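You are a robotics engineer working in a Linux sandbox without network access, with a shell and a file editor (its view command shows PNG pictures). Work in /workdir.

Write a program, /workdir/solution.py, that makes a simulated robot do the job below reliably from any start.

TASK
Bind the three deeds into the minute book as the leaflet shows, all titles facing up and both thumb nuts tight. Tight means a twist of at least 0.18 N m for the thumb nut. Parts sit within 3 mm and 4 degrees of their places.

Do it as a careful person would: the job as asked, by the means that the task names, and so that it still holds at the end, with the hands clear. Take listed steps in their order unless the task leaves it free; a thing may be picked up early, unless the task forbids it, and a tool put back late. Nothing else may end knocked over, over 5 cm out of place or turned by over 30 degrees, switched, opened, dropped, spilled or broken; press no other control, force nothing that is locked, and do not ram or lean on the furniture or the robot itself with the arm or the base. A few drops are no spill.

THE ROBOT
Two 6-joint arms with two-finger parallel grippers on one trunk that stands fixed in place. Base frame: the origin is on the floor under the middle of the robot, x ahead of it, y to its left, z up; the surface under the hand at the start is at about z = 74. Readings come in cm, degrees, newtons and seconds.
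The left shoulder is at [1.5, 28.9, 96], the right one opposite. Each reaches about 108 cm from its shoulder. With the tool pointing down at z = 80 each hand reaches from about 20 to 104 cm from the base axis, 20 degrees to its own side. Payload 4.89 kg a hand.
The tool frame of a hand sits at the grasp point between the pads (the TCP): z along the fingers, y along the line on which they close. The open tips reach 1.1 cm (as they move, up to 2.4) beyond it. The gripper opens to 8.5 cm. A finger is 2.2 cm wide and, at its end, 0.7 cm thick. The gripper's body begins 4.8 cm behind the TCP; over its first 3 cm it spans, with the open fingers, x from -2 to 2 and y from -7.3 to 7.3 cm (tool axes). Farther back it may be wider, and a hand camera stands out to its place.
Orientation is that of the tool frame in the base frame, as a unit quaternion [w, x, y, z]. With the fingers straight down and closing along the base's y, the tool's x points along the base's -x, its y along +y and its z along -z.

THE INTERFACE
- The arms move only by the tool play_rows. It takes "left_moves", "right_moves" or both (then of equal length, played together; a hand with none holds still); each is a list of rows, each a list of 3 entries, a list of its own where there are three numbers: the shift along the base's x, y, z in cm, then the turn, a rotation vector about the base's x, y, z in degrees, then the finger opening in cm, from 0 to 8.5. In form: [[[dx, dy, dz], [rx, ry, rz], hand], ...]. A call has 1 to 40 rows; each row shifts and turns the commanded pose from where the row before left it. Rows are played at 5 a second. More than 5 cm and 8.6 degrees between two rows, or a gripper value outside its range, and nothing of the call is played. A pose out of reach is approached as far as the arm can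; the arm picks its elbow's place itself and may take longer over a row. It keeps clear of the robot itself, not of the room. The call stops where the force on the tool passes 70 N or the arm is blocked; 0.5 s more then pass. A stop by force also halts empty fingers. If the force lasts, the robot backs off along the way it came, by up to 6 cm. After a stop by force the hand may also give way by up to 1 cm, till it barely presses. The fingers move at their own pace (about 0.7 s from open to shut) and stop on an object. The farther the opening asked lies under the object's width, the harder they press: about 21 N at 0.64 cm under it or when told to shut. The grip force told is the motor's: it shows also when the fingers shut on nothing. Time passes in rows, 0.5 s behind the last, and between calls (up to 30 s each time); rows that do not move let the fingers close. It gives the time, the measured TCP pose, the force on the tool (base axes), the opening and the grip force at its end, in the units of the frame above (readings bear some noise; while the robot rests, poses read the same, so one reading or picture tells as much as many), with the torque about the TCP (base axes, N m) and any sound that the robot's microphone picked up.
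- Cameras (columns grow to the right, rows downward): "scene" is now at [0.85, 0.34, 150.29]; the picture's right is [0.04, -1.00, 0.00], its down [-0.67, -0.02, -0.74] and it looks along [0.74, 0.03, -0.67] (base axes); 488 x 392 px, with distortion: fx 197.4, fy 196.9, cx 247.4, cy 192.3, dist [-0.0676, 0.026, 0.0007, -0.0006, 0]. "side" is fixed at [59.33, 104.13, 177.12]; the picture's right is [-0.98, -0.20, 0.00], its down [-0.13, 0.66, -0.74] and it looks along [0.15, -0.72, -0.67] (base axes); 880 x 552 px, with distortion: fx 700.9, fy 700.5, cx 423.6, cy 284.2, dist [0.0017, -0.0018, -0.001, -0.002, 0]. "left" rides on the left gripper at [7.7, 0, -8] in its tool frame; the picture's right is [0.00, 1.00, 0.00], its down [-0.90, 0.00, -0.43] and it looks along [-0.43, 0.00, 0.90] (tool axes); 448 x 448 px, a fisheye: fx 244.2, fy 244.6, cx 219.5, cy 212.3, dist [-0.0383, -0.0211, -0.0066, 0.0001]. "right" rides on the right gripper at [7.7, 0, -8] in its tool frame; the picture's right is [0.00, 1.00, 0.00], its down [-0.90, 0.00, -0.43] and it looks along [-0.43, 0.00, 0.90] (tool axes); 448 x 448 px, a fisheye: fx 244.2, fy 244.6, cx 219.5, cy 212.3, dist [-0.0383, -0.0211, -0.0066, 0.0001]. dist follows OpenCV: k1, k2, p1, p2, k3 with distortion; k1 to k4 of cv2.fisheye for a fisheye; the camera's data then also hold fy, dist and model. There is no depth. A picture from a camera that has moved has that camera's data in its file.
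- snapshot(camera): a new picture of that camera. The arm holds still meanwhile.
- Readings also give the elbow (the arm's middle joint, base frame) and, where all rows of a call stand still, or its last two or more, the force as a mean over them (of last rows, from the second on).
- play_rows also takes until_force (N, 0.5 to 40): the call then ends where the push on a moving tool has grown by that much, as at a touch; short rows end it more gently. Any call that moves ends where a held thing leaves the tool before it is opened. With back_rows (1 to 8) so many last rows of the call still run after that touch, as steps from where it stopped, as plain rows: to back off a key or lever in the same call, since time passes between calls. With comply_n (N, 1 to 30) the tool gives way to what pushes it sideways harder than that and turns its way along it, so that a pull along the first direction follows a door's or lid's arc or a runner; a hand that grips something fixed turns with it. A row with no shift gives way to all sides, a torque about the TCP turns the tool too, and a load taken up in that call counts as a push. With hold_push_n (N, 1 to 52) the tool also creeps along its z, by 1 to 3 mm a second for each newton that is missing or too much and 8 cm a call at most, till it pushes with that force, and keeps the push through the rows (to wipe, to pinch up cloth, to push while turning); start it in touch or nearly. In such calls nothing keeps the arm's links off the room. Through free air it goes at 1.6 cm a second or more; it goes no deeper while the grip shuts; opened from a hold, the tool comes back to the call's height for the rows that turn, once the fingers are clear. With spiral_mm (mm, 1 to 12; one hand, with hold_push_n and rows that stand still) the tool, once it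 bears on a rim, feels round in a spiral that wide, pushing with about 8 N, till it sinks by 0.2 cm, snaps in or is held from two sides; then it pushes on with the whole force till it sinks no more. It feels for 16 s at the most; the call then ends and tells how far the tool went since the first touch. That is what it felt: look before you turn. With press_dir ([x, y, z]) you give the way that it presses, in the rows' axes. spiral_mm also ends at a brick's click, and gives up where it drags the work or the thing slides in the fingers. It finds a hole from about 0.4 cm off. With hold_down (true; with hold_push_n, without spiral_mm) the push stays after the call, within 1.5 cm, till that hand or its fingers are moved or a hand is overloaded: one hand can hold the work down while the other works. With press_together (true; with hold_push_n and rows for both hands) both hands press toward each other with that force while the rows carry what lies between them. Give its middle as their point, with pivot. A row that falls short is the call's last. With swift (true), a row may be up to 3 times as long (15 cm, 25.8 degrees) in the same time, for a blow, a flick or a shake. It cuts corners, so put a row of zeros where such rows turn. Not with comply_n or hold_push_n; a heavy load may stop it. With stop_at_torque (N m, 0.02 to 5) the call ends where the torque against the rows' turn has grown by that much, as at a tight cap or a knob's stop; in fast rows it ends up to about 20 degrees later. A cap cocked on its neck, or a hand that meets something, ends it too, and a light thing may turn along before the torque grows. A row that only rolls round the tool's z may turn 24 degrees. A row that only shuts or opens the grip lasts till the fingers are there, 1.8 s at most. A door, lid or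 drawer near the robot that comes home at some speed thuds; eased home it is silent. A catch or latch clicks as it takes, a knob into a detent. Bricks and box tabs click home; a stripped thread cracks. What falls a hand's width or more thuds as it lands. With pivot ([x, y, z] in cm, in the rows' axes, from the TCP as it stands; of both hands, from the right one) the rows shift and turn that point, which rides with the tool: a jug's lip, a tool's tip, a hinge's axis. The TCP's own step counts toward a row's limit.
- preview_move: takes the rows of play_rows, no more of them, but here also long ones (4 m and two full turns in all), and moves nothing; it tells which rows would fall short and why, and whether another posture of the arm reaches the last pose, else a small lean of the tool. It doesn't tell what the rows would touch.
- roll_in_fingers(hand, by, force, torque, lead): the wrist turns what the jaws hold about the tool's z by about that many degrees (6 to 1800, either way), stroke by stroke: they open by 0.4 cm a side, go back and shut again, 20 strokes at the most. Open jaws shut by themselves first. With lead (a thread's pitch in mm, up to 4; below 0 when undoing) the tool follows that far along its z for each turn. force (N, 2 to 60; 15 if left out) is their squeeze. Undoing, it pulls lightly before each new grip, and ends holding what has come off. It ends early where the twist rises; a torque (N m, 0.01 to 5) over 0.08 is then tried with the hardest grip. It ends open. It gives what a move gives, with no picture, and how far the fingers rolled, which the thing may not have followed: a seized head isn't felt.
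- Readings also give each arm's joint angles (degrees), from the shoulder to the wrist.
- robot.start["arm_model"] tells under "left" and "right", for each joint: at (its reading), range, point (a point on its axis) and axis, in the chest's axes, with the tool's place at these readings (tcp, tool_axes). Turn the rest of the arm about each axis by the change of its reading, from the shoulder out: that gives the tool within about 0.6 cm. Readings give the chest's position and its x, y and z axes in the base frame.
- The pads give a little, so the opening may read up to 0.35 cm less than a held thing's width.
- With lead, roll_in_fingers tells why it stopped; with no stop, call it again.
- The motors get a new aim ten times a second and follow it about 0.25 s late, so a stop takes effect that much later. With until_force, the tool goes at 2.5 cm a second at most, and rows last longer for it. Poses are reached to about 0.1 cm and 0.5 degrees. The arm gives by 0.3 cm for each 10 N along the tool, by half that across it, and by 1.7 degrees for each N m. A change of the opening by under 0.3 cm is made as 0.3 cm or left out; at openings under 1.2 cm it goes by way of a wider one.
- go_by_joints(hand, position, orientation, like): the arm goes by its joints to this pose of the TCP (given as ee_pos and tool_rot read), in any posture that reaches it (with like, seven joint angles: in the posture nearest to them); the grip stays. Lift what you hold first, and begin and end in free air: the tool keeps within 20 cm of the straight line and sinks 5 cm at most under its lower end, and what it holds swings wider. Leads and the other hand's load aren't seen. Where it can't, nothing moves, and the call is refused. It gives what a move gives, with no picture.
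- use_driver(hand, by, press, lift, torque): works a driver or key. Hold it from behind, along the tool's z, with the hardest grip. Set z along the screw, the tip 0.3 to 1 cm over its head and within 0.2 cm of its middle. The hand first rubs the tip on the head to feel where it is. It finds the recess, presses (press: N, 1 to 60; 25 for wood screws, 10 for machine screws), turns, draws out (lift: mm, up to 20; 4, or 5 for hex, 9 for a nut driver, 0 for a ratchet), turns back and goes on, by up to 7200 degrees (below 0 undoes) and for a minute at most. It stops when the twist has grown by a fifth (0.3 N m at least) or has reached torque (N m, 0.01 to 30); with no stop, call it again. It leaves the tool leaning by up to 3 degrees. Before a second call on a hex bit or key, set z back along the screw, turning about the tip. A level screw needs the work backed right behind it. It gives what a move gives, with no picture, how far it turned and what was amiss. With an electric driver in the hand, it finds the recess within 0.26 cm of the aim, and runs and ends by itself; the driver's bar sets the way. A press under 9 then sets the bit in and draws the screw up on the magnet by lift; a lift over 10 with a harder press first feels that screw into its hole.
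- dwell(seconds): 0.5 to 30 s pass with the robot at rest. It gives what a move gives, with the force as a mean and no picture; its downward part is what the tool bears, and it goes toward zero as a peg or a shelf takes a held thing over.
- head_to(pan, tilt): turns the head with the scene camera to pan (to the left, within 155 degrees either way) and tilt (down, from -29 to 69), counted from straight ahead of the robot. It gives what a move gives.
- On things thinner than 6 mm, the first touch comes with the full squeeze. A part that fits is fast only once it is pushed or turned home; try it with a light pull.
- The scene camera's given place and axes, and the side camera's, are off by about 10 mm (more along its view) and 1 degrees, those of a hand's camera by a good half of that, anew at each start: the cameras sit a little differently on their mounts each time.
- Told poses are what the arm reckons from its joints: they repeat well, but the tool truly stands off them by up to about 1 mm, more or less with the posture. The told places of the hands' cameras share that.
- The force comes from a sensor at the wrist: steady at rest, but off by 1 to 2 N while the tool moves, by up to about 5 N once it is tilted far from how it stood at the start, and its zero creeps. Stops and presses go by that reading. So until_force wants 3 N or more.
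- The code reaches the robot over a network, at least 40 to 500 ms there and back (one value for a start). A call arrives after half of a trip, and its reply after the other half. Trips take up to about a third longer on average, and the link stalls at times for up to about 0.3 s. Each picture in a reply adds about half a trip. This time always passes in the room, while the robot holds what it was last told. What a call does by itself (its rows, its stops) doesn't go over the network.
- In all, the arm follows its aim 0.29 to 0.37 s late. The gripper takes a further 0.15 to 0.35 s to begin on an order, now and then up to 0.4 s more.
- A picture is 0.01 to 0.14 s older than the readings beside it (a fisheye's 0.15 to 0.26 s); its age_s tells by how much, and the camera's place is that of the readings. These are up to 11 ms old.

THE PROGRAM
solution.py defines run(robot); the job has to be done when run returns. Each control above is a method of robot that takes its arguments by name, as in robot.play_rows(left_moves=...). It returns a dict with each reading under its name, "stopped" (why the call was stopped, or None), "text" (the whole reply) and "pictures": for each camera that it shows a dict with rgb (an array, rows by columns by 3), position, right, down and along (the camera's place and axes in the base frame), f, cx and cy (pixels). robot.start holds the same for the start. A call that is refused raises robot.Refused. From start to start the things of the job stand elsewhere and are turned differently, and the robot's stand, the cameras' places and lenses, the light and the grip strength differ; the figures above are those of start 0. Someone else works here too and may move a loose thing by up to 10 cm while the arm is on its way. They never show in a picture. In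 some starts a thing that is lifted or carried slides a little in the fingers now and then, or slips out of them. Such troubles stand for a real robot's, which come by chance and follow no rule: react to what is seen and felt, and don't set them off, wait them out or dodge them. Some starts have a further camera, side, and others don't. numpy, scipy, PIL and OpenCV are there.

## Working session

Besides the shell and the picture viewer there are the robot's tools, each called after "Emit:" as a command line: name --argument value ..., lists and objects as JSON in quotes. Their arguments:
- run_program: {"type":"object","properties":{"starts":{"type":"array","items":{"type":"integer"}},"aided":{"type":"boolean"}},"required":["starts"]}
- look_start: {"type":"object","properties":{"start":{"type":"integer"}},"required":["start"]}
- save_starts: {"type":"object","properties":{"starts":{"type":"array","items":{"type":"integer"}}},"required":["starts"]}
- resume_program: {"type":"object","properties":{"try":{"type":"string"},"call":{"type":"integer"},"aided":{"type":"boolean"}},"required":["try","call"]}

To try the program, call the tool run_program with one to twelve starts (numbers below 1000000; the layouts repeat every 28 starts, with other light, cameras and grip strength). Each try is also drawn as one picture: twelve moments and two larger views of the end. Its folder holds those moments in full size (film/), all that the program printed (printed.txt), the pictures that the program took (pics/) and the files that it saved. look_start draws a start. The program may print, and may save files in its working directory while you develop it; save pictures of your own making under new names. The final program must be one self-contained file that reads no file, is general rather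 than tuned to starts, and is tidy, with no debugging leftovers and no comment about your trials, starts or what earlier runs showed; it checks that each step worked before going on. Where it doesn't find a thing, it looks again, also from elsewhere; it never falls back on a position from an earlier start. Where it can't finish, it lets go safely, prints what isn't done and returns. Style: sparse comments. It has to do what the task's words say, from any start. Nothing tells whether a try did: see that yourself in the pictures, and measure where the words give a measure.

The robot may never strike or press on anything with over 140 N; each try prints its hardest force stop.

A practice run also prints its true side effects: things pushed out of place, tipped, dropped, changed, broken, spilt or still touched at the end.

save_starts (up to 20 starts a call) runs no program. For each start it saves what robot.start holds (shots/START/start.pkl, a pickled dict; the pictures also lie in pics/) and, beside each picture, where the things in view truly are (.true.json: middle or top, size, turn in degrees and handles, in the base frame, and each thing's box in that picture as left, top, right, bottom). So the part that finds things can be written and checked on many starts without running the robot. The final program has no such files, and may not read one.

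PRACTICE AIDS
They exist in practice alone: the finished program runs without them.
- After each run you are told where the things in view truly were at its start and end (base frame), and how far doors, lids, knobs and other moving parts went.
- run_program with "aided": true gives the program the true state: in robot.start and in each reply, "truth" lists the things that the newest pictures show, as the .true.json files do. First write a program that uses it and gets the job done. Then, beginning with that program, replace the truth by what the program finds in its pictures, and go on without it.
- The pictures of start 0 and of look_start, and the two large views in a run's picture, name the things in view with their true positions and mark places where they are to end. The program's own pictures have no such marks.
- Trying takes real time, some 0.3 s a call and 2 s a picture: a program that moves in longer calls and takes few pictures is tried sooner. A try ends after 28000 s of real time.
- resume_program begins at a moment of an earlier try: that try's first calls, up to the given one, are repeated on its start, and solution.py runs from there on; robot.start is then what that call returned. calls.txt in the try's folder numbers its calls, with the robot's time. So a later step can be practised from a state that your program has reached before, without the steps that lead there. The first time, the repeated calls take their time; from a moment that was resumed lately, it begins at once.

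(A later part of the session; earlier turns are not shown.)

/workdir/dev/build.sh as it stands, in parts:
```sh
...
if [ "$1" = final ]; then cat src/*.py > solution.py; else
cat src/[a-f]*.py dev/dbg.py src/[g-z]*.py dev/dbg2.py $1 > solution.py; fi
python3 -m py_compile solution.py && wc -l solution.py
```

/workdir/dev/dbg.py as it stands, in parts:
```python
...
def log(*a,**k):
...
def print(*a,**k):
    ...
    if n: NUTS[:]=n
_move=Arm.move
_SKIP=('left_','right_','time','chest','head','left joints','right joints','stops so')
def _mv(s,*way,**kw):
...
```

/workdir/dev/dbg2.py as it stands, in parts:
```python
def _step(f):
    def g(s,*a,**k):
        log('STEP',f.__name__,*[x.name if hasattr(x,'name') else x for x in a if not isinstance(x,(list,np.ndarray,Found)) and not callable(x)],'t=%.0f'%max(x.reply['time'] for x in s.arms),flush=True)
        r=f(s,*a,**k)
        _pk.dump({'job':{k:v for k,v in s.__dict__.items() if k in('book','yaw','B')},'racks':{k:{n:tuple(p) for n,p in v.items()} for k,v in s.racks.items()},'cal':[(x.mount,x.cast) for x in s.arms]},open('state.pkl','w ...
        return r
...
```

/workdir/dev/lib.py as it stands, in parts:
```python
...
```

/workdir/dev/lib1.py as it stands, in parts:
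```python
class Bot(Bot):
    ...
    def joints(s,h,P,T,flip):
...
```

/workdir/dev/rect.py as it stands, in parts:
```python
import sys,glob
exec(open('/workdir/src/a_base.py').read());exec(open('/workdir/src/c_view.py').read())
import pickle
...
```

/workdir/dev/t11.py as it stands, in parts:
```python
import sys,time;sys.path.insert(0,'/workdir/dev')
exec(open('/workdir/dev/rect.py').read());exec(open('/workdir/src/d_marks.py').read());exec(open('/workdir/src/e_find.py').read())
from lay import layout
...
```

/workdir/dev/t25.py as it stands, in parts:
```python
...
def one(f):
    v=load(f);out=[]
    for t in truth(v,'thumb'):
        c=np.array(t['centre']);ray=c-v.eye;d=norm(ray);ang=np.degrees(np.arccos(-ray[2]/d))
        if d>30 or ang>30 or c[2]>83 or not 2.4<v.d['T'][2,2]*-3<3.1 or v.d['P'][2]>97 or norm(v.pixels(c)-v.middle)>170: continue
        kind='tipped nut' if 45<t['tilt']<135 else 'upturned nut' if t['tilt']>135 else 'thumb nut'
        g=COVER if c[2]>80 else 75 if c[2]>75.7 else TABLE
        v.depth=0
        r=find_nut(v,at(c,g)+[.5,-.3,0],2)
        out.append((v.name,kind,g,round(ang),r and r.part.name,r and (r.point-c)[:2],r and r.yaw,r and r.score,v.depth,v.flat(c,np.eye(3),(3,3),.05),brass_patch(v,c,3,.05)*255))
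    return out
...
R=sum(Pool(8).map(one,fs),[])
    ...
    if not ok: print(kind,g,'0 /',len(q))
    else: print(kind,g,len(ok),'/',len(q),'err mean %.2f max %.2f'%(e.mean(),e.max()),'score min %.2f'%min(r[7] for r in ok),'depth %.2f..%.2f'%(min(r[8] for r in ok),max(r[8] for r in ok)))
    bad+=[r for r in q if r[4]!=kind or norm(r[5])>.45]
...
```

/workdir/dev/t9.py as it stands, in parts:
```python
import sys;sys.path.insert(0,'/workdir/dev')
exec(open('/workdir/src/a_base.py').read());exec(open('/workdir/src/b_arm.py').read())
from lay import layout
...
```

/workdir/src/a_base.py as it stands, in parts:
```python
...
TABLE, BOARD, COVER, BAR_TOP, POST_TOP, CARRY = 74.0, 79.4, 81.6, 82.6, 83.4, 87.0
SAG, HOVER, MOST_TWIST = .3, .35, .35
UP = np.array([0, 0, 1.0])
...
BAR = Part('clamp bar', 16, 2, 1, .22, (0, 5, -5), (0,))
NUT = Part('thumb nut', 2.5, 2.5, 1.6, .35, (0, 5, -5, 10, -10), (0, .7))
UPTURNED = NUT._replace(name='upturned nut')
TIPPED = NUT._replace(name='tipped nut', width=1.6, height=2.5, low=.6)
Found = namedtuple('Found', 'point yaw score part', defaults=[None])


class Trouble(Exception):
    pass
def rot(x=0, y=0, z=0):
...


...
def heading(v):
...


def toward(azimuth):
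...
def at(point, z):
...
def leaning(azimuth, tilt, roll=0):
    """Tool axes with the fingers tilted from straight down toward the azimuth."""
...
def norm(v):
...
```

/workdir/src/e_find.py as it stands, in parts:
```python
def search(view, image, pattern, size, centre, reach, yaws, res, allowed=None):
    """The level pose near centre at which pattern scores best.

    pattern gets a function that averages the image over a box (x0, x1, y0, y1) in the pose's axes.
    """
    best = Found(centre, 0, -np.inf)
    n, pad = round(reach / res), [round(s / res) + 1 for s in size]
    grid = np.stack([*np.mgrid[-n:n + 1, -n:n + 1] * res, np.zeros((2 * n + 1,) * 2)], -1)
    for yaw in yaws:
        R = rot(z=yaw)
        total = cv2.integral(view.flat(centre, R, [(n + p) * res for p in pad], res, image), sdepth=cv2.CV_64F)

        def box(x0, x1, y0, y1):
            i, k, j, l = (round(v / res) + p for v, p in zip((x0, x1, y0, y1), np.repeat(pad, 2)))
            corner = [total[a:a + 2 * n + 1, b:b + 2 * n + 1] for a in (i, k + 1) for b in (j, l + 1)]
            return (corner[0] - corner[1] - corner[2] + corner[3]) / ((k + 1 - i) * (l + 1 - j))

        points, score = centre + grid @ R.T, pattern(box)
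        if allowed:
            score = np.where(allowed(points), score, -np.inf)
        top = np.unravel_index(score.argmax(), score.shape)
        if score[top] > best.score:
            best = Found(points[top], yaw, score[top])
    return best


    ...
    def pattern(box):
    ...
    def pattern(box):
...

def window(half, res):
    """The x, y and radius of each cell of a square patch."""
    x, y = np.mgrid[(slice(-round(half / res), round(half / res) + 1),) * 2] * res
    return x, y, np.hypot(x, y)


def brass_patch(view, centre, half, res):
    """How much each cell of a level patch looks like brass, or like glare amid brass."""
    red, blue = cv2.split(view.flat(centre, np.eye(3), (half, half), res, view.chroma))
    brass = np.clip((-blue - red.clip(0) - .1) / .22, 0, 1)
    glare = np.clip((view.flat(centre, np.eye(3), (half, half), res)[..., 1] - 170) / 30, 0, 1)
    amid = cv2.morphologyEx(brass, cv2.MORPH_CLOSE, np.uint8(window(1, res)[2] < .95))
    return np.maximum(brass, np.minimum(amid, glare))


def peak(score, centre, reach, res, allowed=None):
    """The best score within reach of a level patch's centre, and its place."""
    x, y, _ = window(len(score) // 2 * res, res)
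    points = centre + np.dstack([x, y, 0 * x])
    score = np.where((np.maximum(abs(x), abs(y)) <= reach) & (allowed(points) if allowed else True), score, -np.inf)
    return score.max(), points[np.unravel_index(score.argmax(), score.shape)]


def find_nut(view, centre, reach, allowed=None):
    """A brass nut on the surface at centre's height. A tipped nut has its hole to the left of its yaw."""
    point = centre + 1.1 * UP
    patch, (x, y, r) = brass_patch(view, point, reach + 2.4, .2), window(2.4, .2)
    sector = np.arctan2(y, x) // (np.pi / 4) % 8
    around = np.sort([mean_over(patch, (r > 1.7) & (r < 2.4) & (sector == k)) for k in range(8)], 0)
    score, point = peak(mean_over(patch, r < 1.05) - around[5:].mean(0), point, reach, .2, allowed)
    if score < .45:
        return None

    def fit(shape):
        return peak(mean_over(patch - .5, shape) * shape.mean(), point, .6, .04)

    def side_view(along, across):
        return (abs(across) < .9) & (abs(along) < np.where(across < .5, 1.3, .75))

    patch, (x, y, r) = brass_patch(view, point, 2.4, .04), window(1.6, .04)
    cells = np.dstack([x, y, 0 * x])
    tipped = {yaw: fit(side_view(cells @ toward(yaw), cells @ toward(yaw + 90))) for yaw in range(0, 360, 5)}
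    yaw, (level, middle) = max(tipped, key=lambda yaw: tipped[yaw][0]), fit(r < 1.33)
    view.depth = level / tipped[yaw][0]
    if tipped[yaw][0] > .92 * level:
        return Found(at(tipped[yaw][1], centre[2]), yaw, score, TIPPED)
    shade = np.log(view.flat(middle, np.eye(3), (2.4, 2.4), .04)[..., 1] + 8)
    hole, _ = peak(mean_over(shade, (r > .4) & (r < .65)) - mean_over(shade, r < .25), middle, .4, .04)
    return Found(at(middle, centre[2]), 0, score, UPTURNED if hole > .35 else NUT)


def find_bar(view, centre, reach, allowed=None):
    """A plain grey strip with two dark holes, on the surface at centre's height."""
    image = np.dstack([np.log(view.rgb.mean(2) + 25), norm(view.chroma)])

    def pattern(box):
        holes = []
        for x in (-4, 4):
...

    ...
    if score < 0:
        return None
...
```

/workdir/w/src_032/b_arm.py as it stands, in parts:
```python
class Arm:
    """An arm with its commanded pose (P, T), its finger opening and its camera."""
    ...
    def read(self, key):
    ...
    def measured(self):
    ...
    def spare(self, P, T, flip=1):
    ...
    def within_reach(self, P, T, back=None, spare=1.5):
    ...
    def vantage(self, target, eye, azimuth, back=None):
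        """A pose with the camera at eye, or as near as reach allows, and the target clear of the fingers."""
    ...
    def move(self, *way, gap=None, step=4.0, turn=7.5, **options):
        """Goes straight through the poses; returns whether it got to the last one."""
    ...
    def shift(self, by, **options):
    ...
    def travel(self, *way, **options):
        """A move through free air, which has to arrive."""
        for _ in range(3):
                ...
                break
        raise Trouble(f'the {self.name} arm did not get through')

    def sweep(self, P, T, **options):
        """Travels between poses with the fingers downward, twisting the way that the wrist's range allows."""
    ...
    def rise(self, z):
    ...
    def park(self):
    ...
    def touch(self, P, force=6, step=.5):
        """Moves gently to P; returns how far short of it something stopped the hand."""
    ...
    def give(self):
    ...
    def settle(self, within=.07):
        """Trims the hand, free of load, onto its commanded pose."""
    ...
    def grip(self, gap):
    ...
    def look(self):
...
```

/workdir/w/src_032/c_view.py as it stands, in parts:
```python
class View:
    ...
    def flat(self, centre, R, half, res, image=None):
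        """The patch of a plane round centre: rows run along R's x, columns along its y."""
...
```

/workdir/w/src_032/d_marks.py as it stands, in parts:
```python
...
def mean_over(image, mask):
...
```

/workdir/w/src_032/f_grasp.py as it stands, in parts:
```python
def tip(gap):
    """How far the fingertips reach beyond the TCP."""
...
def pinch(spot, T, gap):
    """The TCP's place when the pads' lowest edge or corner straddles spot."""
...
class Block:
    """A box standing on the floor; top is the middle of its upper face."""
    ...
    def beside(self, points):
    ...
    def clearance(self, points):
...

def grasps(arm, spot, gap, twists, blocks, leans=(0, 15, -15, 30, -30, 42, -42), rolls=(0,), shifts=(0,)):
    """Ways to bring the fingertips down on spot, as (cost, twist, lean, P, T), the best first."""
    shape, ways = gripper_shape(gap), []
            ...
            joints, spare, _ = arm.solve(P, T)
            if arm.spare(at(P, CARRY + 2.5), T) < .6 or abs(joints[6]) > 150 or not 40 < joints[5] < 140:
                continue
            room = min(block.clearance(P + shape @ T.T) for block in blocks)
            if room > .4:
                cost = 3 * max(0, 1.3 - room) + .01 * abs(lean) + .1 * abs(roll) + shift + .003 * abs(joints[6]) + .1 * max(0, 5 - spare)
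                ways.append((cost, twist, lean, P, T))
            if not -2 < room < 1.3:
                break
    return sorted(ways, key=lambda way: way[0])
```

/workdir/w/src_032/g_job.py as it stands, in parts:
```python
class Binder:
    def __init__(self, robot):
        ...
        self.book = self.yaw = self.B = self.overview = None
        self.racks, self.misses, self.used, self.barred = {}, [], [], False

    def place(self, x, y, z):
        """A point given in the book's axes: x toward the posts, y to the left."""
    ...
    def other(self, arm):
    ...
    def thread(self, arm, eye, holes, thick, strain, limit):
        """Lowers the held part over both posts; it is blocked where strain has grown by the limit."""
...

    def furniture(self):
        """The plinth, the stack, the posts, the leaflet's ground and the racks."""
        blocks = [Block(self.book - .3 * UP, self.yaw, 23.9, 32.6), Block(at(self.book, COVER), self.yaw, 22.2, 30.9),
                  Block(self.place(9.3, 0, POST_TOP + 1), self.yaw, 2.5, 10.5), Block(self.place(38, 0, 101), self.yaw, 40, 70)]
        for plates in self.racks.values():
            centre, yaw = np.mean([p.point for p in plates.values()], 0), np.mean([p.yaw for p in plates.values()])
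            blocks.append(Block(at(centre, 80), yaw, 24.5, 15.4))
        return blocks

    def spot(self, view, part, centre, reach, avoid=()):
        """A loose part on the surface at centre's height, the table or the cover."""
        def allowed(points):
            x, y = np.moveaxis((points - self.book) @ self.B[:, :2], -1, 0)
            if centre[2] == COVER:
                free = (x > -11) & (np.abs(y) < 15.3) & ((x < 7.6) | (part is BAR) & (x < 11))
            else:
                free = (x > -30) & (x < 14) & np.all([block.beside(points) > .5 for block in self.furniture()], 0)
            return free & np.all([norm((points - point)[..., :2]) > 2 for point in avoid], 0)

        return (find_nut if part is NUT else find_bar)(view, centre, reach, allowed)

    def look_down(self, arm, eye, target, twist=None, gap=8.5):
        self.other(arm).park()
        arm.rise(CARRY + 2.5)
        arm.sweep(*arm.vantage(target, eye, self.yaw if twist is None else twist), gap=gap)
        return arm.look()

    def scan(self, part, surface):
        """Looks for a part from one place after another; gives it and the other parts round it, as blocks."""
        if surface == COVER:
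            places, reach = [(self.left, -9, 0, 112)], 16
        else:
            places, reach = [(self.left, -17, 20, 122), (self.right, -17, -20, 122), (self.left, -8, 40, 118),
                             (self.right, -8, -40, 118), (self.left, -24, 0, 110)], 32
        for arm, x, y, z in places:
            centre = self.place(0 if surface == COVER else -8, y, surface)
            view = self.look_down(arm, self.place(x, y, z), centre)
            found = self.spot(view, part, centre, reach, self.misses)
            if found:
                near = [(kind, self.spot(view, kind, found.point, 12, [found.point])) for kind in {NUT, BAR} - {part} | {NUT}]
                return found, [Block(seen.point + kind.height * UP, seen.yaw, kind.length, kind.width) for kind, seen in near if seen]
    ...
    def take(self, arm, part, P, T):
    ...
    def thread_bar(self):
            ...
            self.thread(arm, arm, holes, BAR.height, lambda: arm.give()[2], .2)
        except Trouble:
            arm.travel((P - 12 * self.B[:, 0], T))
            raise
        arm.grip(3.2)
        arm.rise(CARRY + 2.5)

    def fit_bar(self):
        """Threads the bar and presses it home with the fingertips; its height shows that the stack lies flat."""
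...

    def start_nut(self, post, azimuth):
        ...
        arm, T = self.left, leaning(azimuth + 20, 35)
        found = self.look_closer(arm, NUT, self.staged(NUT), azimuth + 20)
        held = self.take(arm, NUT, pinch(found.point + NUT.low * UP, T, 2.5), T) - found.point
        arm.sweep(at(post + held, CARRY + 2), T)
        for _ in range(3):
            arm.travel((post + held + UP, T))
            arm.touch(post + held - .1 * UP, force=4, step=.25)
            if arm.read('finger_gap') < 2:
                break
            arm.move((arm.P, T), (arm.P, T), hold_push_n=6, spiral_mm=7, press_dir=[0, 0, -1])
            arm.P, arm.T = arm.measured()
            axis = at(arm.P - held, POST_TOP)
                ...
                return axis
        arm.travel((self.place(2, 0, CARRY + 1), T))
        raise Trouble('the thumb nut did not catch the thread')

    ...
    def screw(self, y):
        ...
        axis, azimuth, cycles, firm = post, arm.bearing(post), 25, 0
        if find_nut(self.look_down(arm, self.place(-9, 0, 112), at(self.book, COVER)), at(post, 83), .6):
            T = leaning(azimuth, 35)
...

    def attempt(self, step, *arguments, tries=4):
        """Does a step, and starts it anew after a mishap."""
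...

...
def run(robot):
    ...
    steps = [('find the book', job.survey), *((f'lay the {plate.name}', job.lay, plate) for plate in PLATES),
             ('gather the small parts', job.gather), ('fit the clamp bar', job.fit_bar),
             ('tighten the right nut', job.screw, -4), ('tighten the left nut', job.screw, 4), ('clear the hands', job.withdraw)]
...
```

View /workdir/w/m4.png

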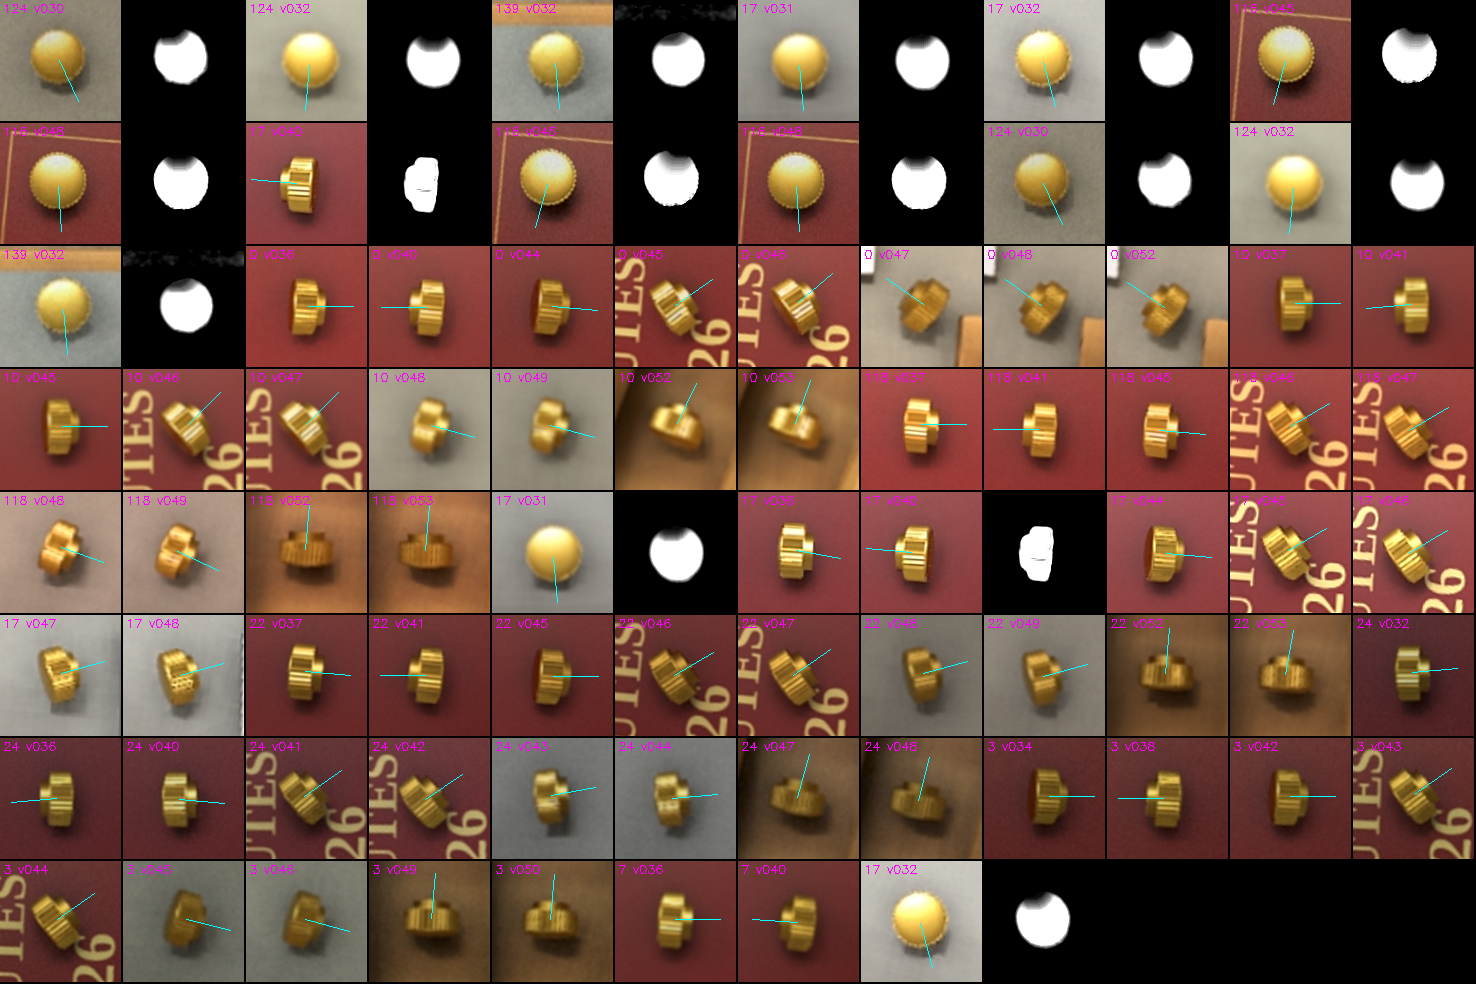

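```bash
cd /workdir; python3 - <<'EOF'
p='src/e_find.py';s=open(p).read()
s=s.replace("""    patch, (x, y, r) = brass_patch(view, point, 2.4, .04), window(1.6, .04)
""","""    yellow, (x, y, r) = -view.flat(point, np.eye(3), (2.4, 2.4), .04, view.chroma)[..., 1], window(1.6, .04)
    patch = np.clip((yellow - np.quantile(yellow, .35) - .1) / .25, 0, 1)
""")
s=s.replace("""    view.depth = level / tipped[yaw][0]
    if tipped[yaw][0] > .92 * level:""","""    view.depth = level / tipped[yaw][0]
    shade = np.log(view.flat(middle, np.eye(3), (1.6, 1.6), .04)[..., 1] + 8)
    view.rough = np.std((cv2.GaussianBlur(shade, (0, 0), 1.5) - cv2.GaussianBlur(shade, (0, 0), 4))[r < .7])
    if tipped[yaw][0] > .92 * level:""")
open(p,'w').write(s)
s=open('dev/t25.py').read()
s=s.replace("brass_patch(v,c,3,.05)*255))","brass_patch(v,c,3,.05)*255,v.rough))").replace("max(r[8] for r in ok)))","max(r[8] for r in ok)),'rough',np.quantile([r[11]*100 for r in q],[0,.1,.9,1]))").replace("v.depth=0","v.depth=v.rough=0")
open('dev/t25.py','w').write(s)
EOF
python3 dev/t25.py
```

```text
thumb nut 74.0 46 / 59 err mean 0.15 max 0.30 score min 0.94 depth 1.11..1.33 rough [0.36 0.5  0.92 2.15]
thumb nut 81.6 72 / 75 err mean 0.16 max 0.47 score min 0.99 depth 1.10..1.32 rough [0.32 0.4  0.85 1.21]
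upturned nut 81.6 8 / 8 err mean 0.25 max 0.35 score min 1.00 depth 1.32..1.32 rough [10.18 11.26 17.02 17.1 ]
tipped nut 74.0 15 / 15 err mean 0.15 max 0.26 score min 0.85 depth 0.73..0.86 rough [3.85 5.24 9.53 9.77]
tipped nut 75 10 / 10 err mean 0.14 max 0.23 score min 0.88 depth -0.48..0.94 rough [5.39 5.42 8.35 8.5 ]
tipped nut 81.6 37 / 37 err mean 0.16 max 0.38 score min 0.72 depth 0.79..0.94 rough [ 7.61  8.58 12.26 13.91]
('116 v031', 'thumb nut', 74.0, 2, 'tipped nut', array([0.22, 0.22]), 295, np.float32(0.9818946), np.float64(1.03002035737876))
('116 v035', 'thumb nut', 74.0, 2, 'tipped nut', array([ 0.22, -0.22]), 260, np.float32(0.98368174), np.float64(1.0675306955121142))
('120 v033', 'thumb nut', 74.0, 2, 'tipped nut', array([0.26, 0.02]), 280, np.float32(0.9702924), np.float64(1.0700815589505843))
('124 v030', 'thumb nut', 74.0, 1, 'tipped nut', array([ 0.06, -0.02]), 295, np.float32(0.98138285), np.float64(1.0501320029852055))
('124 v032', 'thumb nut', 74.0, 3, 'tipped nut', array([0.38, 0.22]), 270, np.float32(0.93495077), np.float64(0.8995619987495168))
('125 v036', 'thumb nut', 74.0, 1, 'tipped nut', array([ 0.22, -0.06]), 275, np.float32(0.9626233), np.float64(0.975348780308619))
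('17 v031', 'thumb nut', 74.0, 1, 'tipped nut', array([0.3, 0.1]), 280, np.float32(0.9856607), np.float64(1.081212147461796))
('17 v040', 'thumb nut', 74.0, 29, 'tipped nut', array([0.34, 0.14]), 320, np.float32(0.9878794), np.float64(0.7813929221488204))
('17 v042', 'thumb nut', 74.0, 29, 'tipped nut', array([0.38, 0.14]), 320, np.float32(0.9818462), np.float64(0.6973913471426915))
('17 v044', 'thumb nut', 74.0, 28, 'tipped nut', array([0.46, 0.06]), 310, np.float32(0.9776949), np.float64(0.6979455683825319))
('17 v047', 'thumb nut', 74.0, 17, 'tipped nut', array([ 0.26, -0.22]), 260, np.float32(0.9685952), np.float64(1.0142653568191635))
('17 v052', 'thumb nut', 74.0, 2, 'tipped nut', array([ 0.42, -0.14]), 290, np.float32(0.9802129), np.float64(1.021078493886396))
('17 v032', 'thumb nut', 74.0, 2, 'tipped nut', array([ 0.22, -0.02]), 280, np.float32(0.9759711), np.float64(1.01223498163096))
('116 v045', 'thumb nut', 81.6, 13, 'tipped nut', array([ 0.34, -0.26]), 255, np.float32(0.94856495), np.float64(0.8324730258184098))
('116 v048', 'thumb nut', 81.6, 2, 'tipped nut', array([ 0.26, -0.06]), 275, np.float32(0.95969296), np.float64(1.0242341091775546))
('116 v051', 'thumb nut', 81.6, 3, 'tipped nut', array([ 0.26, -0.1 ]), 275, np.float32(0.9726443), np.float64(1.0142512379798647))
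('124 v043', 'thumb nut', 81.6, 26, 'thumb nut', array([-0.46, -0.1 ]), 0, np.float32(1.0), np.float64(1.3156108597285068))
```

```bash
cd /workdir; python3 - <<'EOF'
p='src/e_find.py';s=open(p).read()
a,b=s.index('def find_nut'),s.index('def find_bar')
s=s[:a]+'''def nut_pose(view, point):
    """How the nut near point lies: its top is smooth, its side knurled, and its hole is left of its yaw."""
    def fit(shape):
        return peak(mean_over(patch - .5, shape) * shape.mean(), point, .6, .04)

    def side_view(along, across):
        return (abs(across) < .9) & (abs(along) < np.where(across < .5, 1.3, .75))

    patch, cells = brass_patch(view, point, 2.4, .04), window(1.6, .04)
    roundness, middle = fit(norm(cells) < 1.33)
    shade = np.log(view.flat(middle, np.eye(3), (1.6, 1.6), .04)[..., 1] + 8)
    detail = cv2.GaussianBlur(shade, (0, 0), 1.5) - cv2.GaussianBlur(shade, (0, 0), 4)
    sides = {yaw: fit(side_view(cells @ toward(yaw), cells @ toward(yaw + 90))) for yaw in range(0, 360, 5)}
    yaw = max(sides, key=lambda yaw: sides[yaw][0])
    if detail[norm(cells) < .7].std() < .028 and roundness > .85 * sides[yaw][0]:
        return middle, 0, NUT
    return (middle, 0, UPTURNED) if roundness > 1.15 * sides[yaw][0] else (sides[yaw][1], yaw, TIPPED)


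def find_nut(view, centre, reach, allowed=None):
    """A lone spot of brass on the surface at centre's height."""
    patch, cells = brass_patch(view, centre + 1.1 * UP, reach + 2.4, .2), window(2.4, .2)
    ring, sector = abs(norm(cells) - 2.05) < .35, heading(cells.T).T // 45 % 8
    around = np.sort([mean_over(patch, ring & (sector == k)) for k in range(8)], 0)[5:].mean(0)
    score, point = peak(mean_over(patch, norm(cells) < 1.05) - around, centre + 1.1 * UP, reach, .2, allowed)
    if score < .45:
        return None
    point, yaw, part = nut_pose(view, point)
    return Found(at(point, centre[2]), yaw, score, part)


'''+s[b:]
s=s.replace('''    """The x, y and radius of each cell of a square patch."""
    x, y = np.mgrid[(slice(-round(half / res), round(half / res) + 1),) * 2] * res
    return x, y, np.hypot(x, y)
''','''    """The offsets of the cells of a level square patch."""
    n = round(half / res)
    return np.dstack([*np.mgrid[-n:n + 1, -n:n + 1] * res, np.zeros((2 * n + 1,) * 2)])
''')
s=s.replace('''    x, y, _ = window(len(score) // 2 * res, res)
    points = centre + np.dstack([x, y, 0 * x])
    score = np.where((np.maximum(abs(x), abs(y)) <= reach) & (allowed(points) if allowed else True), score, -np.inf)
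    return score.max(), points[np.unravel_index(score.argmax(), score.shape)]
''','''    cells = window(len(score) // 2 * res, res)
    points = centre + cells @ rot(z=yaw).T
    score = np.where((abs(cells).max(2) <= reach) & (allowed(points) if allowed else True), score, -np.inf)
    return score.max(), points[np.unravel_index(score.argmax(), score.shape)]
''').replace("def peak(score, centre, reach, res, allowed=None):","def peak(score, centre, reach, res, allowed=None, yaw=0):")
s=s.replace('''    grid = np.stack([*np.mgrid[-n:n + 1, -n:n + 1] * res, np.zeros((2 * n + 1,) * 2)], -1)
''','').replace('''        points, score = centre + grid @ R.T, pattern(box)
        if allowed:
            score = np.where(allowed(points), score, -np.inf)
        top = np.unravel_index(score.argmax(), score.shape)
        if score[top] > best.score:
            best = Found(points[top], yaw, score[top])
''','''        score, point = peak(pattern(box), centre, reach + res, res, allowed, yaw)
        if score > best.score:
            best = Found(point, yaw, score)
''')
a,b,c=s.index('def window'),s.index('def brass_patch'),s.index('def peak')
d=s.index('def nut_pose')
s=s[a:b]+s[c:d]+s[:a]+s[b:c]+s[d:]
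open(p,'w').write(s)

p='src/a_base.py';s=open(p).read()
s=s.replace("(0, 5, -5, 10, -10), (0, .7))","(0, 5, -5, 10, -10), (0, .7, 1.5))")
open(p,'w').write(s)

p='src/b_arm.py';s=open(p).read()
s=s.replace("""        raise Trouble(f'the {self.name} arm did not get through')""","""        raise Trouble(f'the {self.name} arm did not get through ({self.reply["stopped"] or "out of reach"})')""")
open(p,'w').write(s)

p='src/f_grasp.py';s=open(p).read()
s=s.replace("for block in blocks)\n","for block in blocks if block.top[2] > spot[2])\n")
s=s.replace('''def grasps(''','''def block_of(found):
    return Block(found.point + found.part.height * UP, found.yaw, found.part.length, found.part.width)


def grasps(''')
open(p,'w').write(s)

p='src/g_job.py';s=open(p).read()
s=s.replace("self.racks, self.misses, self.used, self.barred = {}, [], [], False","self.racks, self.misses, self.ready, self.barred = {}, [], [], False")
a,b=s.index('    def furniture'),s.index('    def fit_bar')
s=s[:a]+'''    def furniture(self):
        """The plinth, the stack, the bar's place, the leaflet's ground, the posts and the racks."""
        blocks = [Block(self.book - .3 * UP, self.yaw, 23.9, 32.6), Block(at(self.book, COVER), self.yaw, 22.2, 30.9),
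                  Block(self.place(9.3, 0, BAR_TOP), self.yaw, 2.2, 16.2), Block(self.place(38, 0, 101), self.yaw, 40, 70),
                  *(Block(self.place(9.3, y, POST_TOP + 1), self.yaw, 2.5, 2.5) for y in (-4, 4))]
        for plates in self.racks.values():
            centre, yaw = np.mean([p.point for p in plates.values()], 0), np.mean([p.yaw for p in plates.values()])
            blocks.append(Block(at(centre, TABLE + 1), yaw, 24.5, 15.4))
            blocks += [Block(at(centre + y * toward(yaw + 90), 80), yaw, 24.5, 3.5) for y in (-4.5, 4.5)]
        return blocks

    def spot(self, view, part, centre, reach, avoid=()):
        """A loose part at about centre's height, the table's or the cover's."""
        def allowed(points):
            if centre[2] >= COVER:
                free = (blocks[1].beside(points) < 0) & (blocks[4].beside(points) > .5) & (blocks[5].beside(points) > .5)
            else:
                at_rim = points + (view.eye - points) * (BOARD - points[..., 2:]) / (view.eye - points)[..., 2:]
                free = np.all([block.beside(points) > .3 for block in blocks if block.top[2] > TABLE + 2], 0)
                free &= (blocks[0].beside(at_rim) > .3) & ((points - self.book) @ self.B[:, 0] > -30)
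            return free & np.all([norm((points - point)[..., :2]) > 2 for point in avoid], 0)

        blocks = self.furniture()
        found = (find_bar if part is BAR else find_nut)(view, centre, reach, allowed)
        if not found or part is BAR:
            return found
        under = [block.top[2] for block in blocks if block.beside(found.point) < 0 and block.top[2] < centre[2] + 1.1]
        return found._replace(point=at(found.point, max(under, default=TABLE)))

    def spot_all(self, view, centre, reach, avoid):
        first = self.spot(view, NUT, centre, reach, avoid)
        second = first and self.spot(view, NUT, centre, reach, [*avoid, first.point])
        return [found for found in (first, second, self.spot(view, BAR, centre, reach, avoid)) if found]

    def look_down(self, arm, eye, target, twist=None, gap=8.5):
        self.other(arm).park()
        arm.rise(CARRY + 2.5)
        arm.sweep(*arm.vantage(target, eye, self.yaw if twist is None else twist), gap=gap)
        return arm.look()

    def scan_cover(self):
        view = self.look_down(self.left, self.place(-9, 0, 112), at(self.book, COVER))
        self.ready = self.spot_all(view, at(self.book, COVER), 16, [])
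        return view

    def scan_table(self, part):
        """Looks for a part from one place after another; gives it and the other parts round it."""
        for arm, x, y, z in [(self.left, -17, 20, 122), (self.right, -17, -20, 122), (self.left, -8, 40, 118),
                             (self.right, -8, -40, 118), (self.left, -24, 0, 110), (self.left, 0, -22, 110), (self.left, 4, 22, 110)]:
            centre = self.place(max(x, -8), y, TABLE)
            view = self.look_down(arm, self.place(x, y, z), centre)
            found = self.spot(view, part, centre, 32, self.misses)
            if found:
                return found, self.spot_all(view, at(found.point, TABLE), 12, [found.point])
        self.misses = []
        raise Trouble(f'no {part.name} was found')

    def look_closer(self, arm, found, twist):
        view = self.look_down(arm, at(found.point, 98), found.point, twist, found.part.width + 1)
        seen = self.spot(view, found.part, found.point, 2)
        if not seen:
            self.misses.append(found.point)
            raise Trouble(f'the {found.part.name} is not where it was seen')
        return seen

    def seize(self, arm, part, P, T):
        """Comes down on a part and grips it; gives the TCP's place."""
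        arm.sweep(*arm.within_reach(at(P, CARRY + 2.5), T, spare=.3), gap=part.width + 1)
        arm.travel((at(P, max(P[2] + 2.5, CARRY)), T))
        arm.settle(.1)
        short = arm.touch(P)
        if 0 < short < .4:
            arm.shift(.15 * UP)
        if short >= .4 or abs(arm.grip(0) - part.width + .05) > .3:
            arm.grip(part.width + 1)
            raise Trouble(f'the {part.name} was missed')
        return arm.measured()[0]

    def plan_fetch(self, arms, found, near):
        """The best way to bring a part onto the cover, as near its middle as there is room."""
        part, both = found.part, np.array([0, 180])
        spots = [(0, -3.5), (0, 3.5), (-1.5, -11), (-7, -11), (-1.5, 11), (-7, 11), (-6, 0)]
        if part is BAR:
            holds, spots = [(part, found.yaw + both, self.yaw + 90 + both)], [(-6, 0), (-2, 0), (3, 0)]
        elif part is TIPPED:
            holds = [(part._replace(width=width), found.yaw + turn + both, self.yaw + turn + both)
                     for width, turn in ((part.width, 0), (part.length, 90))]
        else:
            holds = [(part, range(0, 360, 15), range(0, 360, 15))]
        here, there = self.obstacles(near, found), self.obstacles(self.ready, found)
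        for drag in (0, .5, 1, 1.5, 2, 3, 4, 6, 9, 12, 16, 20):
            point, plans = found.point + self.B @ [-drag, 0, part.low], []
            for arm, (hold, twists, ends) in product(arms, holds):
                ways = grasps(arm, point, hold.width + 1, twists, here, rolls=part.rolls, shifts=part.shifts)
                for way, spot in product({way.lean: way for way in ways[::-1]}.values(), spots):
                    goal = self.place(*spot, COVER + part.low)
                    ground = goal + np.linspace(-.5, .5, 9)[:, None] * (part.length - 2.5) * self.B[:, 1]
                    if all(block.clearance(ground) > 2 for block in there if block.top[2] > goal[2]):
                        for end in grasps(arm, goal, hold.width + 1, ends, there, [way.lean])[:1]:
                            plans.append(Plan(way.cost + end.cost / 2 + .04 * norm(spot), arm, hold, drag, way, end))
            if plans:
                return min(plans, key=lambda plan: plan.cost)
        self.misses.append(found.point)
        raise Trouble(f'the {part.name} cannot be reached')

    def obstacles(self, parts, but):
        return self.furniture() + [block_of(other) for other in parts if norm(other.point - but.point) > 2]

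    def drag(self, arm, found, by):
        """Draws a part toward the robot under the shut fingertips."""
        top, way = found.point + found.part.height * UP, -by * self.B[:, 0]
        poses = grasps(arm, top, 0, self.yaw + np.array([0, 90, -90]), self.furniture())
        if not poses:
            raise Trouble(f'the {found.part.name} cannot be dragged clear')
        P, T = poses[0].P, poses[0].T
        arm.sweep(at(P, CARRY + 2.5), T, gap=.1)
        arm.travel((at(P, max(P[2] + 1, CARRY)), T))
        if 0 < arm.touch(P - .5 * UP, force=4) < .9:
            arm.move((arm.P - .1 * UP, T), (arm.P - .1 * UP + way, T), step=.4)
        arm.rise(CARRY + 2.5)
        return found._replace(point=found.point + way)

    def fetch(self, found, near):
        """Brings a part onto the cover, where the left hand can grip it at the slant that the posts need."""
        plan = self.plan_fetch(self.arms, found._replace(part=BAR if found.part is BAR else NUT), near)
        for _ in range(5):
            arm, found = plan.arm, self.look_closer(plan.arm, found, plan.start.twist)
            plan = self.plan_fetch(self.arms if found.part is TIPPED else [arm], found, near)
            if not plan.drag:
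                break
            found = self.drag(plan.arm, found, plan.drag + .5)
        else:
            raise Trouble(f'the {found.part.name} did not come clear')
        arm, P, T, height = plan.arm, plan.end.P, plan.end.T, CARRY + 2.5 * (found.part is BAR)
        self.other(arm).park()
        self.seize(arm, plan.hold, plan.start.P, plan.start.T)
        arm.rise(height)
        arm.sweep(at(P, height), T, step=2)
        arm.touch(P - .3 * UP, force=4, step=.25)
        arm.grip(plan.hold.width + 1.2)
        arm.rise(CARRY + 2.5)

    def gather(self):
        """Brings the nuts onto the cover first, out of the bar's way."""
        for _ in range(2):
            self.scan_cover()
            if sum(found.part is not BAR for found in self.ready) < 2:
                self.fetch(*self.scan_table(NUT))

    def tip_over(self, found, twist, leans):
        """Gives a nut on the cover a quarter turn, by rocking the hand from one lean to the other."""
        def pose(lean, height):
            T = leaning(twist, lean)
            return found.point + height * UP - T @ middle, T

        arm, after = self.left, NUT if found.part is TIPPED else TIPPED
        middle = [.3 * np.sign(leans[0]) * np.sign(after.height - found.part.height), 0, tip(NUT.width)]
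        self.seize(arm, NUT, *pose(leans[0], found.part.height / 2 + .05))
        arm.travel(*(pose(lean, 2.3) for lean in np.linspace(*leans, 16)))
        arm.touch(pose(leans[1], after.height / 2 - .3)[0], force=4, step=.25)
        arm.grip(NUT.width + 1)

    def staged(self, part, azimuth):
        """A part lying on the cover as the left hand needs it; it is fetched, shifted and righted until it does."""
        for _ in range(7):
            self.scan_cover()
            lying = [found for found in self.ready if (found.part is BAR) == (part is BAR)]
            if not lying:
                self.fetch(*self.scan_table(part))
                continue
            found = self.look_closer(self.left, lying[0], azimuth)
            if part is BAR:
                askew, twist, leans = (found.yaw - self.yaw) % 180 - 90, self.yaw + 90, [-45]
            elif found.part is NUT:
                askew, twist, leans = 0, azimuth, [35]
            else:
                askew = (found.yaw - self.yaw + 90) % 180 - 90
                twist, leans = self.yaw + 90 + askew, [40, -50] if toward(found.yaw) @ self.B[:, 0] > 0 else [-50, 40]
            ways = grasps(self.left, found.point + part.low * UP, part.width + 1, [twist], self.obstacles(self.ready, found), leans)
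            if abs(askew) > 20 or len(ways) < len(leans):
                self.fetch(found, self.ready)
            elif found.part is part:
                return found
            else:
                self.tip_over(found, twist, leans)
        raise Trouble(f'the {part.name} could not be laid ready')

    def thread_bar(self):
        arm, posts = self.left, self.place(9.3, 0, POST_TOP + HOVER + BAR.low)
        slants = [(self.B @ rot(y=-roll) @ leaning(-90, lean, 180), lean) for roll in range(15) for lean in (45, 40, 50, 55)]
        T, lean = max(slants, key=lambda slant: min(.7, arm.spare(pinch(posts, slant[0], 2), slant[0])))
        found = self.staged(BAR, self.yaw + 90)
        U = leaning((found.yaw - self.yaw) % 180 + self.yaw - 180, lean, 180)
        holes = (found.point + .5 * UP - self.seize(arm, BAR, pinch(found.point + BAR.low * UP, U, 2), U)) @ U
        P = self.place(9.3, 0, POST_TOP + 1.2) - T @ holes
        arm.rise(CARRY + 2.5)
        arm.sweep(at(P - 4 * self.B[:, 0], CARRY + 2.5), T)
        try:
            arm.travel((P - 2 * self.B[:, 0], T), (P, T), step=2)
            self.thread(arm, arm, holes, BAR.height, lambda: arm.give()[2], .2)
        except Trouble:
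            arm.travel((P - 15 * self.B[:, 0], T))
            raise
        arm.grip(3.2)
        arm.rise(CARRY + 2.5)

'''+s[b:]
s=s.replace('''        found = self.look_closer(arm, NUT, self.staged(NUT), azimuth + 20)
        held = self.take(arm, NUT, pinch(found.point + NUT.low * UP, T, 2.5), T) - found.point
        arm.sweep(at(post + held, CARRY + 2), T)
        for _ in range(3):
            arm.travel((post + held + UP, T))
            arm.touch(post + held - .1 * UP, force=4, step=.25)
            if arm.read('finger_gap') < 2:
                break
            arm.move((arm.P, T), (arm.P, T), hold_push_n=6, spiral_mm=7, press_dir=[0, 0, -1])
''','''        found = self.staged(NUT, azimuth + 20)
        held = self.seize(arm, NUT, pinch(found.point + NUT.low * UP, T, 2.5), T) - found.point
        above = post + held + 1.3 * UP
        arm.rise(above[2])
        for search_first in (False, True, True):
            arm.travel((above, T), step=2)
            arm.touch(post + held - .6 * UP, force=4, step=.25)
            if arm.read('finger_gap') < 2:
                break
            if search_first:
                arm.move((arm.P, T), (arm.P, T), hold_push_n=6, spiral_mm=7, press_dir=[0, 0, -1])
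''')
s=s.replace("        arm.travel((self.place(2, 0, CARRY + 1), T))\n","        arm.travel((above, T), (self.place(-6, 0, above[2]), T), step=2)\n")
s=s.replace("find_nut(self.look_down(arm, self.place(-9, 0, 112), at(self.book, COVER)), at(post, 83), .6)","find_nut(self.scan_cover(), at(post, 83), .6)")
s=s.replace('''        except Trouble:
            print('Not done:', ', '.join(name for name, *_ in steps[i:]))
            return
''','''        except Trouble:
            if step != [job.gather]:
                print('Not done:', ', '.join(name for name, *_ in steps[i:]))
                return
''').replace("'gather the small parts'","'gather the nuts'").replace("tries=4):","tries=5):")
open(p,'w').write(s)

p='src/f_grasp.py';s=open(p).read()
s=s.replace("ways.append((cost, twist, lean, P, T))","ways.append(Grasp(cost, twist, lean, P, T))").replace("key=lambda way: way[0])","key=lambda way: way.cost)").replace("on spot, as (cost, twist, lean, P, T), the best first","on spot, the best first").replace("not 40 < joints[5] < 140","not 39 < joints[5] < 141")
open(p,'w').write(s)
p='src/a_base.py';s=open(p).read()
s=s.replace("defaults=[None])\n","defaults=[None])\nGrasp = namedtuple('Grasp', 'cost twist lean P T')\nPlan = namedtuple('Plan', 'cost arm hold drag start end')\n")
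open(p,'w').write(s)
s=open('dev/t25.py').read()
open('dev/t25.py','w').write(s)
s=open('dev/dbg2.py').read()
s=s.replace("'take',","'seize','tip_over','drag','staged',").replace("*[x.name if hasattr(x,'name') else x for x in a if not isinstance(x,(list,np.ndarray,Found)) and not callable(x)]","*[x.name if hasattr(x,'name') else x.part and x.part.name if isinstance(x,Found) else x for x in a if not isinstance(x,(list,np.ndarray)) and not callable(x)]")
open('dev/dbg2.py','w').write(s)
s=open('dev/dbg.py').read()
s=s.replace("_move=Arm.move\n","Part.__repr__=lambda s:s.name\n_move=Arm.move\n")
open('dev/dbg.py','w').write(s)
EOF
python3 dev/t25.py; cat dev/fake.py
```

```text
thumb nut 74.0 58 / 59 err mean 0.16 max 0.32 score min 0.94 depth 0.00..0.00 rough [0. 0. 0. 0.]
thumb nut 81.6 75 / 75 err mean 0.17 max 0.37 score min 0.83 depth 0.00..0.00 rough [0. 0. 0. 0.]
upturned nut 81.6 8 / 8 err mean 0.17 max 0.27 score min 1.00 depth 0.00..0.00 rough [0. 0. 0. 0.]
tipped nut 74.0 15 / 15 err mean 0.16 max 0.26 score min 0.85 depth 0.00..0.00 rough [0. 0. 0. 0.]
tipped nut 75 10 / 10 err mean 0.18 max 0.33 score min 0.88 depth 0.00..0.00 rough [0. 0. 0. 0.]
tipped nut 81.6 37 / 37 err mean 0.17 max 0.46 score min 0.72 depth 0.00..0.00 rough [0. 0. 0. 0.]
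('124 v032', 'thumb nut', 74.0, 3, 'tipped nut', array([0.34, 0.22]), 270, np.float32(0.9169209), 0)
('17 v040', 'tipped nut', 81.6, 3, 'tipped nut', array([ 0.02, -0.46]), 175, np.float32(0.849338), 0)
import sys,glob,pickle,time;sys.path.insert(0,'/workdir/dev')
from lay import layout
exec(''.join(open(f).read() for f in sorted(glob.glob('/workdir/src/*.py'))))
np.set_printoptions(precision=1,suppress=True,linewidth=200)
class Fake:
    class Refused(Exception): pass
    def __init__(s,L):
        s.start=pickle.load(open(f'/workdir/shots/{L}/start.pkl','rb'));s.th=th=layout(L);s.t=0;s.calls=0;s.pics=0
        s.a={n:Arm(s,n) for n in('left','right')};s.held={n:None for n in s.a};s.flip={n:1 for n in s.a};s.gap={n:8.5 for n in s.a}
        c,y=th['back'];s.book,s.yaw=at(c,BOARD),(y+180)%180-90
        s.obj={'bar':[at(th['clamp'][0],TABLE),th['clamp'][1],2]}
        for i,n in enumerate(th['nuts']): s.obj['nut%d'%i]=[at(n,TABLE),0,2.5]
        for p in PLATES:
            c,y=th[p.name.split()[0]];s.obj[p.name]=[at(c,p.top),(y+90)%180-90,p.thick-.1]
        s.warn=set();s.step=''
    def snapshot(s,camera):
        s.pics+=1;s.cam=camera;return {'pictures':{camera:None}}
    def play_rows(s,left_moves=None,right_moves=None,**o):
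        s.calls+=1;text='';stopped=None
        for n,rows in(('left',left_moves),('right',right_moves)):
            if rows is None: continue
            a=s.a[n];assert 1<=len(rows)<=40
            for by,ab,g in rows:
                assert norm(by)<=5 and norm(ab)<=8.6 and 0<=g<=8.5,(by,ab,g)
                if g==0 and s.gap[n]>0:
                    k=min(s.obj,key=lambda k:norm(s.obj[k][0]-a.P-1.5*a.T[:,2]))
                    if norm(s.obj[k][0]-a.P-1.5*a.T[:,2])<3.5: s.held[n]=(k,(s.obj[k][0]-a.P)@a.T,a.T.T@rot(z=s.obj[k][1]))
                if g>0 and s.held[n]:
                    k,p,R=s.held[n];s.obj[k][:2]=a.P+a.T@p,heading((a.T@R)[:,0]);s.held[n]=None
                    if k[:3] in('nut','bar') and s.obj[k][0][2]<81.8: s.obj[k][0][2]=COVER
                s.gap[n]=g
                a.P=a.P+by;a.T=rot(*ab)@a.T;s.t+=max(.2,norm(by)/2.5 if 'until_force' in o else 0)
                q,sp,h=a.solve(a.P,a.T,s.flip[n])
                if abs(q[5])<6 : s.near=True
                if abs(a.T[2,2])<.5 and abs(a.P[0]-50)<.1 and abs(abs(a.P[1])-28.6)<30:
                    s.flip[n]=1 if a.T[2,2]<0 else -1
                if sp<0: s.warn.add((s.step,n,'reach'))
                if abs(q[6])>175 and abs(q[5])>25: s.warn.add((s.step,n,'q7'))
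                if not -95<q[1]<112 or q[3]>164: s.warn.add((s.step,n,'q2/4'))
                pts=a.P+gripper_shape(max(g,1))@a.T.T
                bl={'plinth':Block(s.book-.3*UP,s.yaw,23.7,32.4),'table':Block(at(s.book,TABLE),0,200,200),'leaf':Block(at(s.book+rot(z=s.yaw)@[38,0,0],100),s.yaw,40,70)}
                for p in PLATES:
                    c=s.obj[p.name]
                    if c[0][2]>94 and not(s.held[n] and s.held[n][0]==p.name): bl[p.name]=Block(c[0],c[1],p.length,.6)
                for k,b in bl.items():
                    if b.clearance(pts)<0.1: s.warn.add((s.step,n,'hit',k))
                o2=s.a['left' if n=='right' else 'right']
                if norm(o2.P-12*o2.T[:,2]-a.P+12*a.T[:,2])<20: s.warn.add((s.step,n,'close'))
            s.t+=.8
            if 'stop_at_torque' in o: stopped='torque'
            if 'until_force' in o and s.step=='fit_bar' and g==.1: stopped='touch';a.P=a.P+.55*UP
        r={'stopped':stopped,'text':text,'time':s.t}
        for n,a in s.a.items():
            P=a.P.copy()
            if s.held[n] and s.held[n][0][:3]=='nut' and s.step=='screw' and len(left_moves)<3 and .3<left_moves[-1][0][2]<.39: P[2]-=.3
            r.update({n+'_ee_pos':P,n+'_tool_rot':np.roll(Rotation.from_matrix(a.T).as_quat(),1),n+'_torque':np.zeros(3),n+'_grip_force':21,n+'_contact_force':np.zeros(3),
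              n+'_finger_gap':s.obj[s.held[n][0]][2] if s.held[n] else s.gap[n],n+'_joint angles':a.solve(a.P,a.T,s.flip[n])[0]})
        return r
class View:
    def __init__(s,*a): pass
def find_board(view,c,r,y): return Found(F.book,F.yaw,1)
def fit_board(v,pose,fixed=False): return Found(F.book,F.yaw,1),np.zeros(6)
def find_cast(*a): return np.zeros(2)
def find_plate(view,plate,centre,reach,side):
    c,y,_=F.obj[plate.name];return Found(c,y,1.*(norm((c-centre)[:2])<reach*1.3))
def finder(key):
    def f(view,centre,reach,allowed=None):
        for k,(c,y,_) in F.obj.items():
            if k[:3]==key and abs(c[2]-centre[2])<.1 and np.abs(c-centre).max()<reach and (not allowed or allowed(c)): return Found(c.copy(),y%180,1)
    return f
find_nut,find_bar=finder('nut'),finder('bar')
def find_holes(view,centre,R,reach): return np.array([centre+R@[0,-4,0],centre+R@[0,4,0]])
Binder.shows=lambda *a:True
_tk=Binder.take
def _take(s,arm,part,P,T):
    if F.step[:5]=='fetch' and V: print('  take',part.name,arm.name,'tilt %.0f roll %.0f room %.1f'%(np.degrees(np.arccos(-T[2,2])),np.degrees(np.arcsin(T[2,1])),min(b.clearance(P+gripper_shape(part.width+1)@T.T) for b in s.furniture())),end=';')
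    return _tk(s,arm,part,P,T)
Binder.take=_take
_dr=Binder.drag
def _drag(s,arm,part,found,by):
    r=_dr(s,arm,part,found,by);print(' DRAG',part.name,arm.name,by,end=';')
    for o in F.obj.values():
        if norm(o[0]-found.point)<.1: o[0]=r.point
    return r
Binder.drag=_drag
_at=Binder.attempt
def _att(s,step,*a,**k):
    F.step=step.__name__+(' '+a[0].name if a and hasattr(a[0],'name') else '');t=time.process_time();t0=F.t;r=_at(s,step,*a,**k)
    if V: print('   ',F.step,'%.0fs cpu %.1f'%(F.t-t0,time.process_time()-t))
    return r
Binder.attempt=_att
V=len(sys.argv)==2
for L in map(int,sys.argv[1:]) if sys.argv[1:] else range(28):
    F=Fake(L);print('== layout',L,len(F.th['nuts']),'nuts');run(F);print('t %.0f calls %d pics %d'%(F.t,F.calls,F.pics),sorted(F.warn),flush=True)
```

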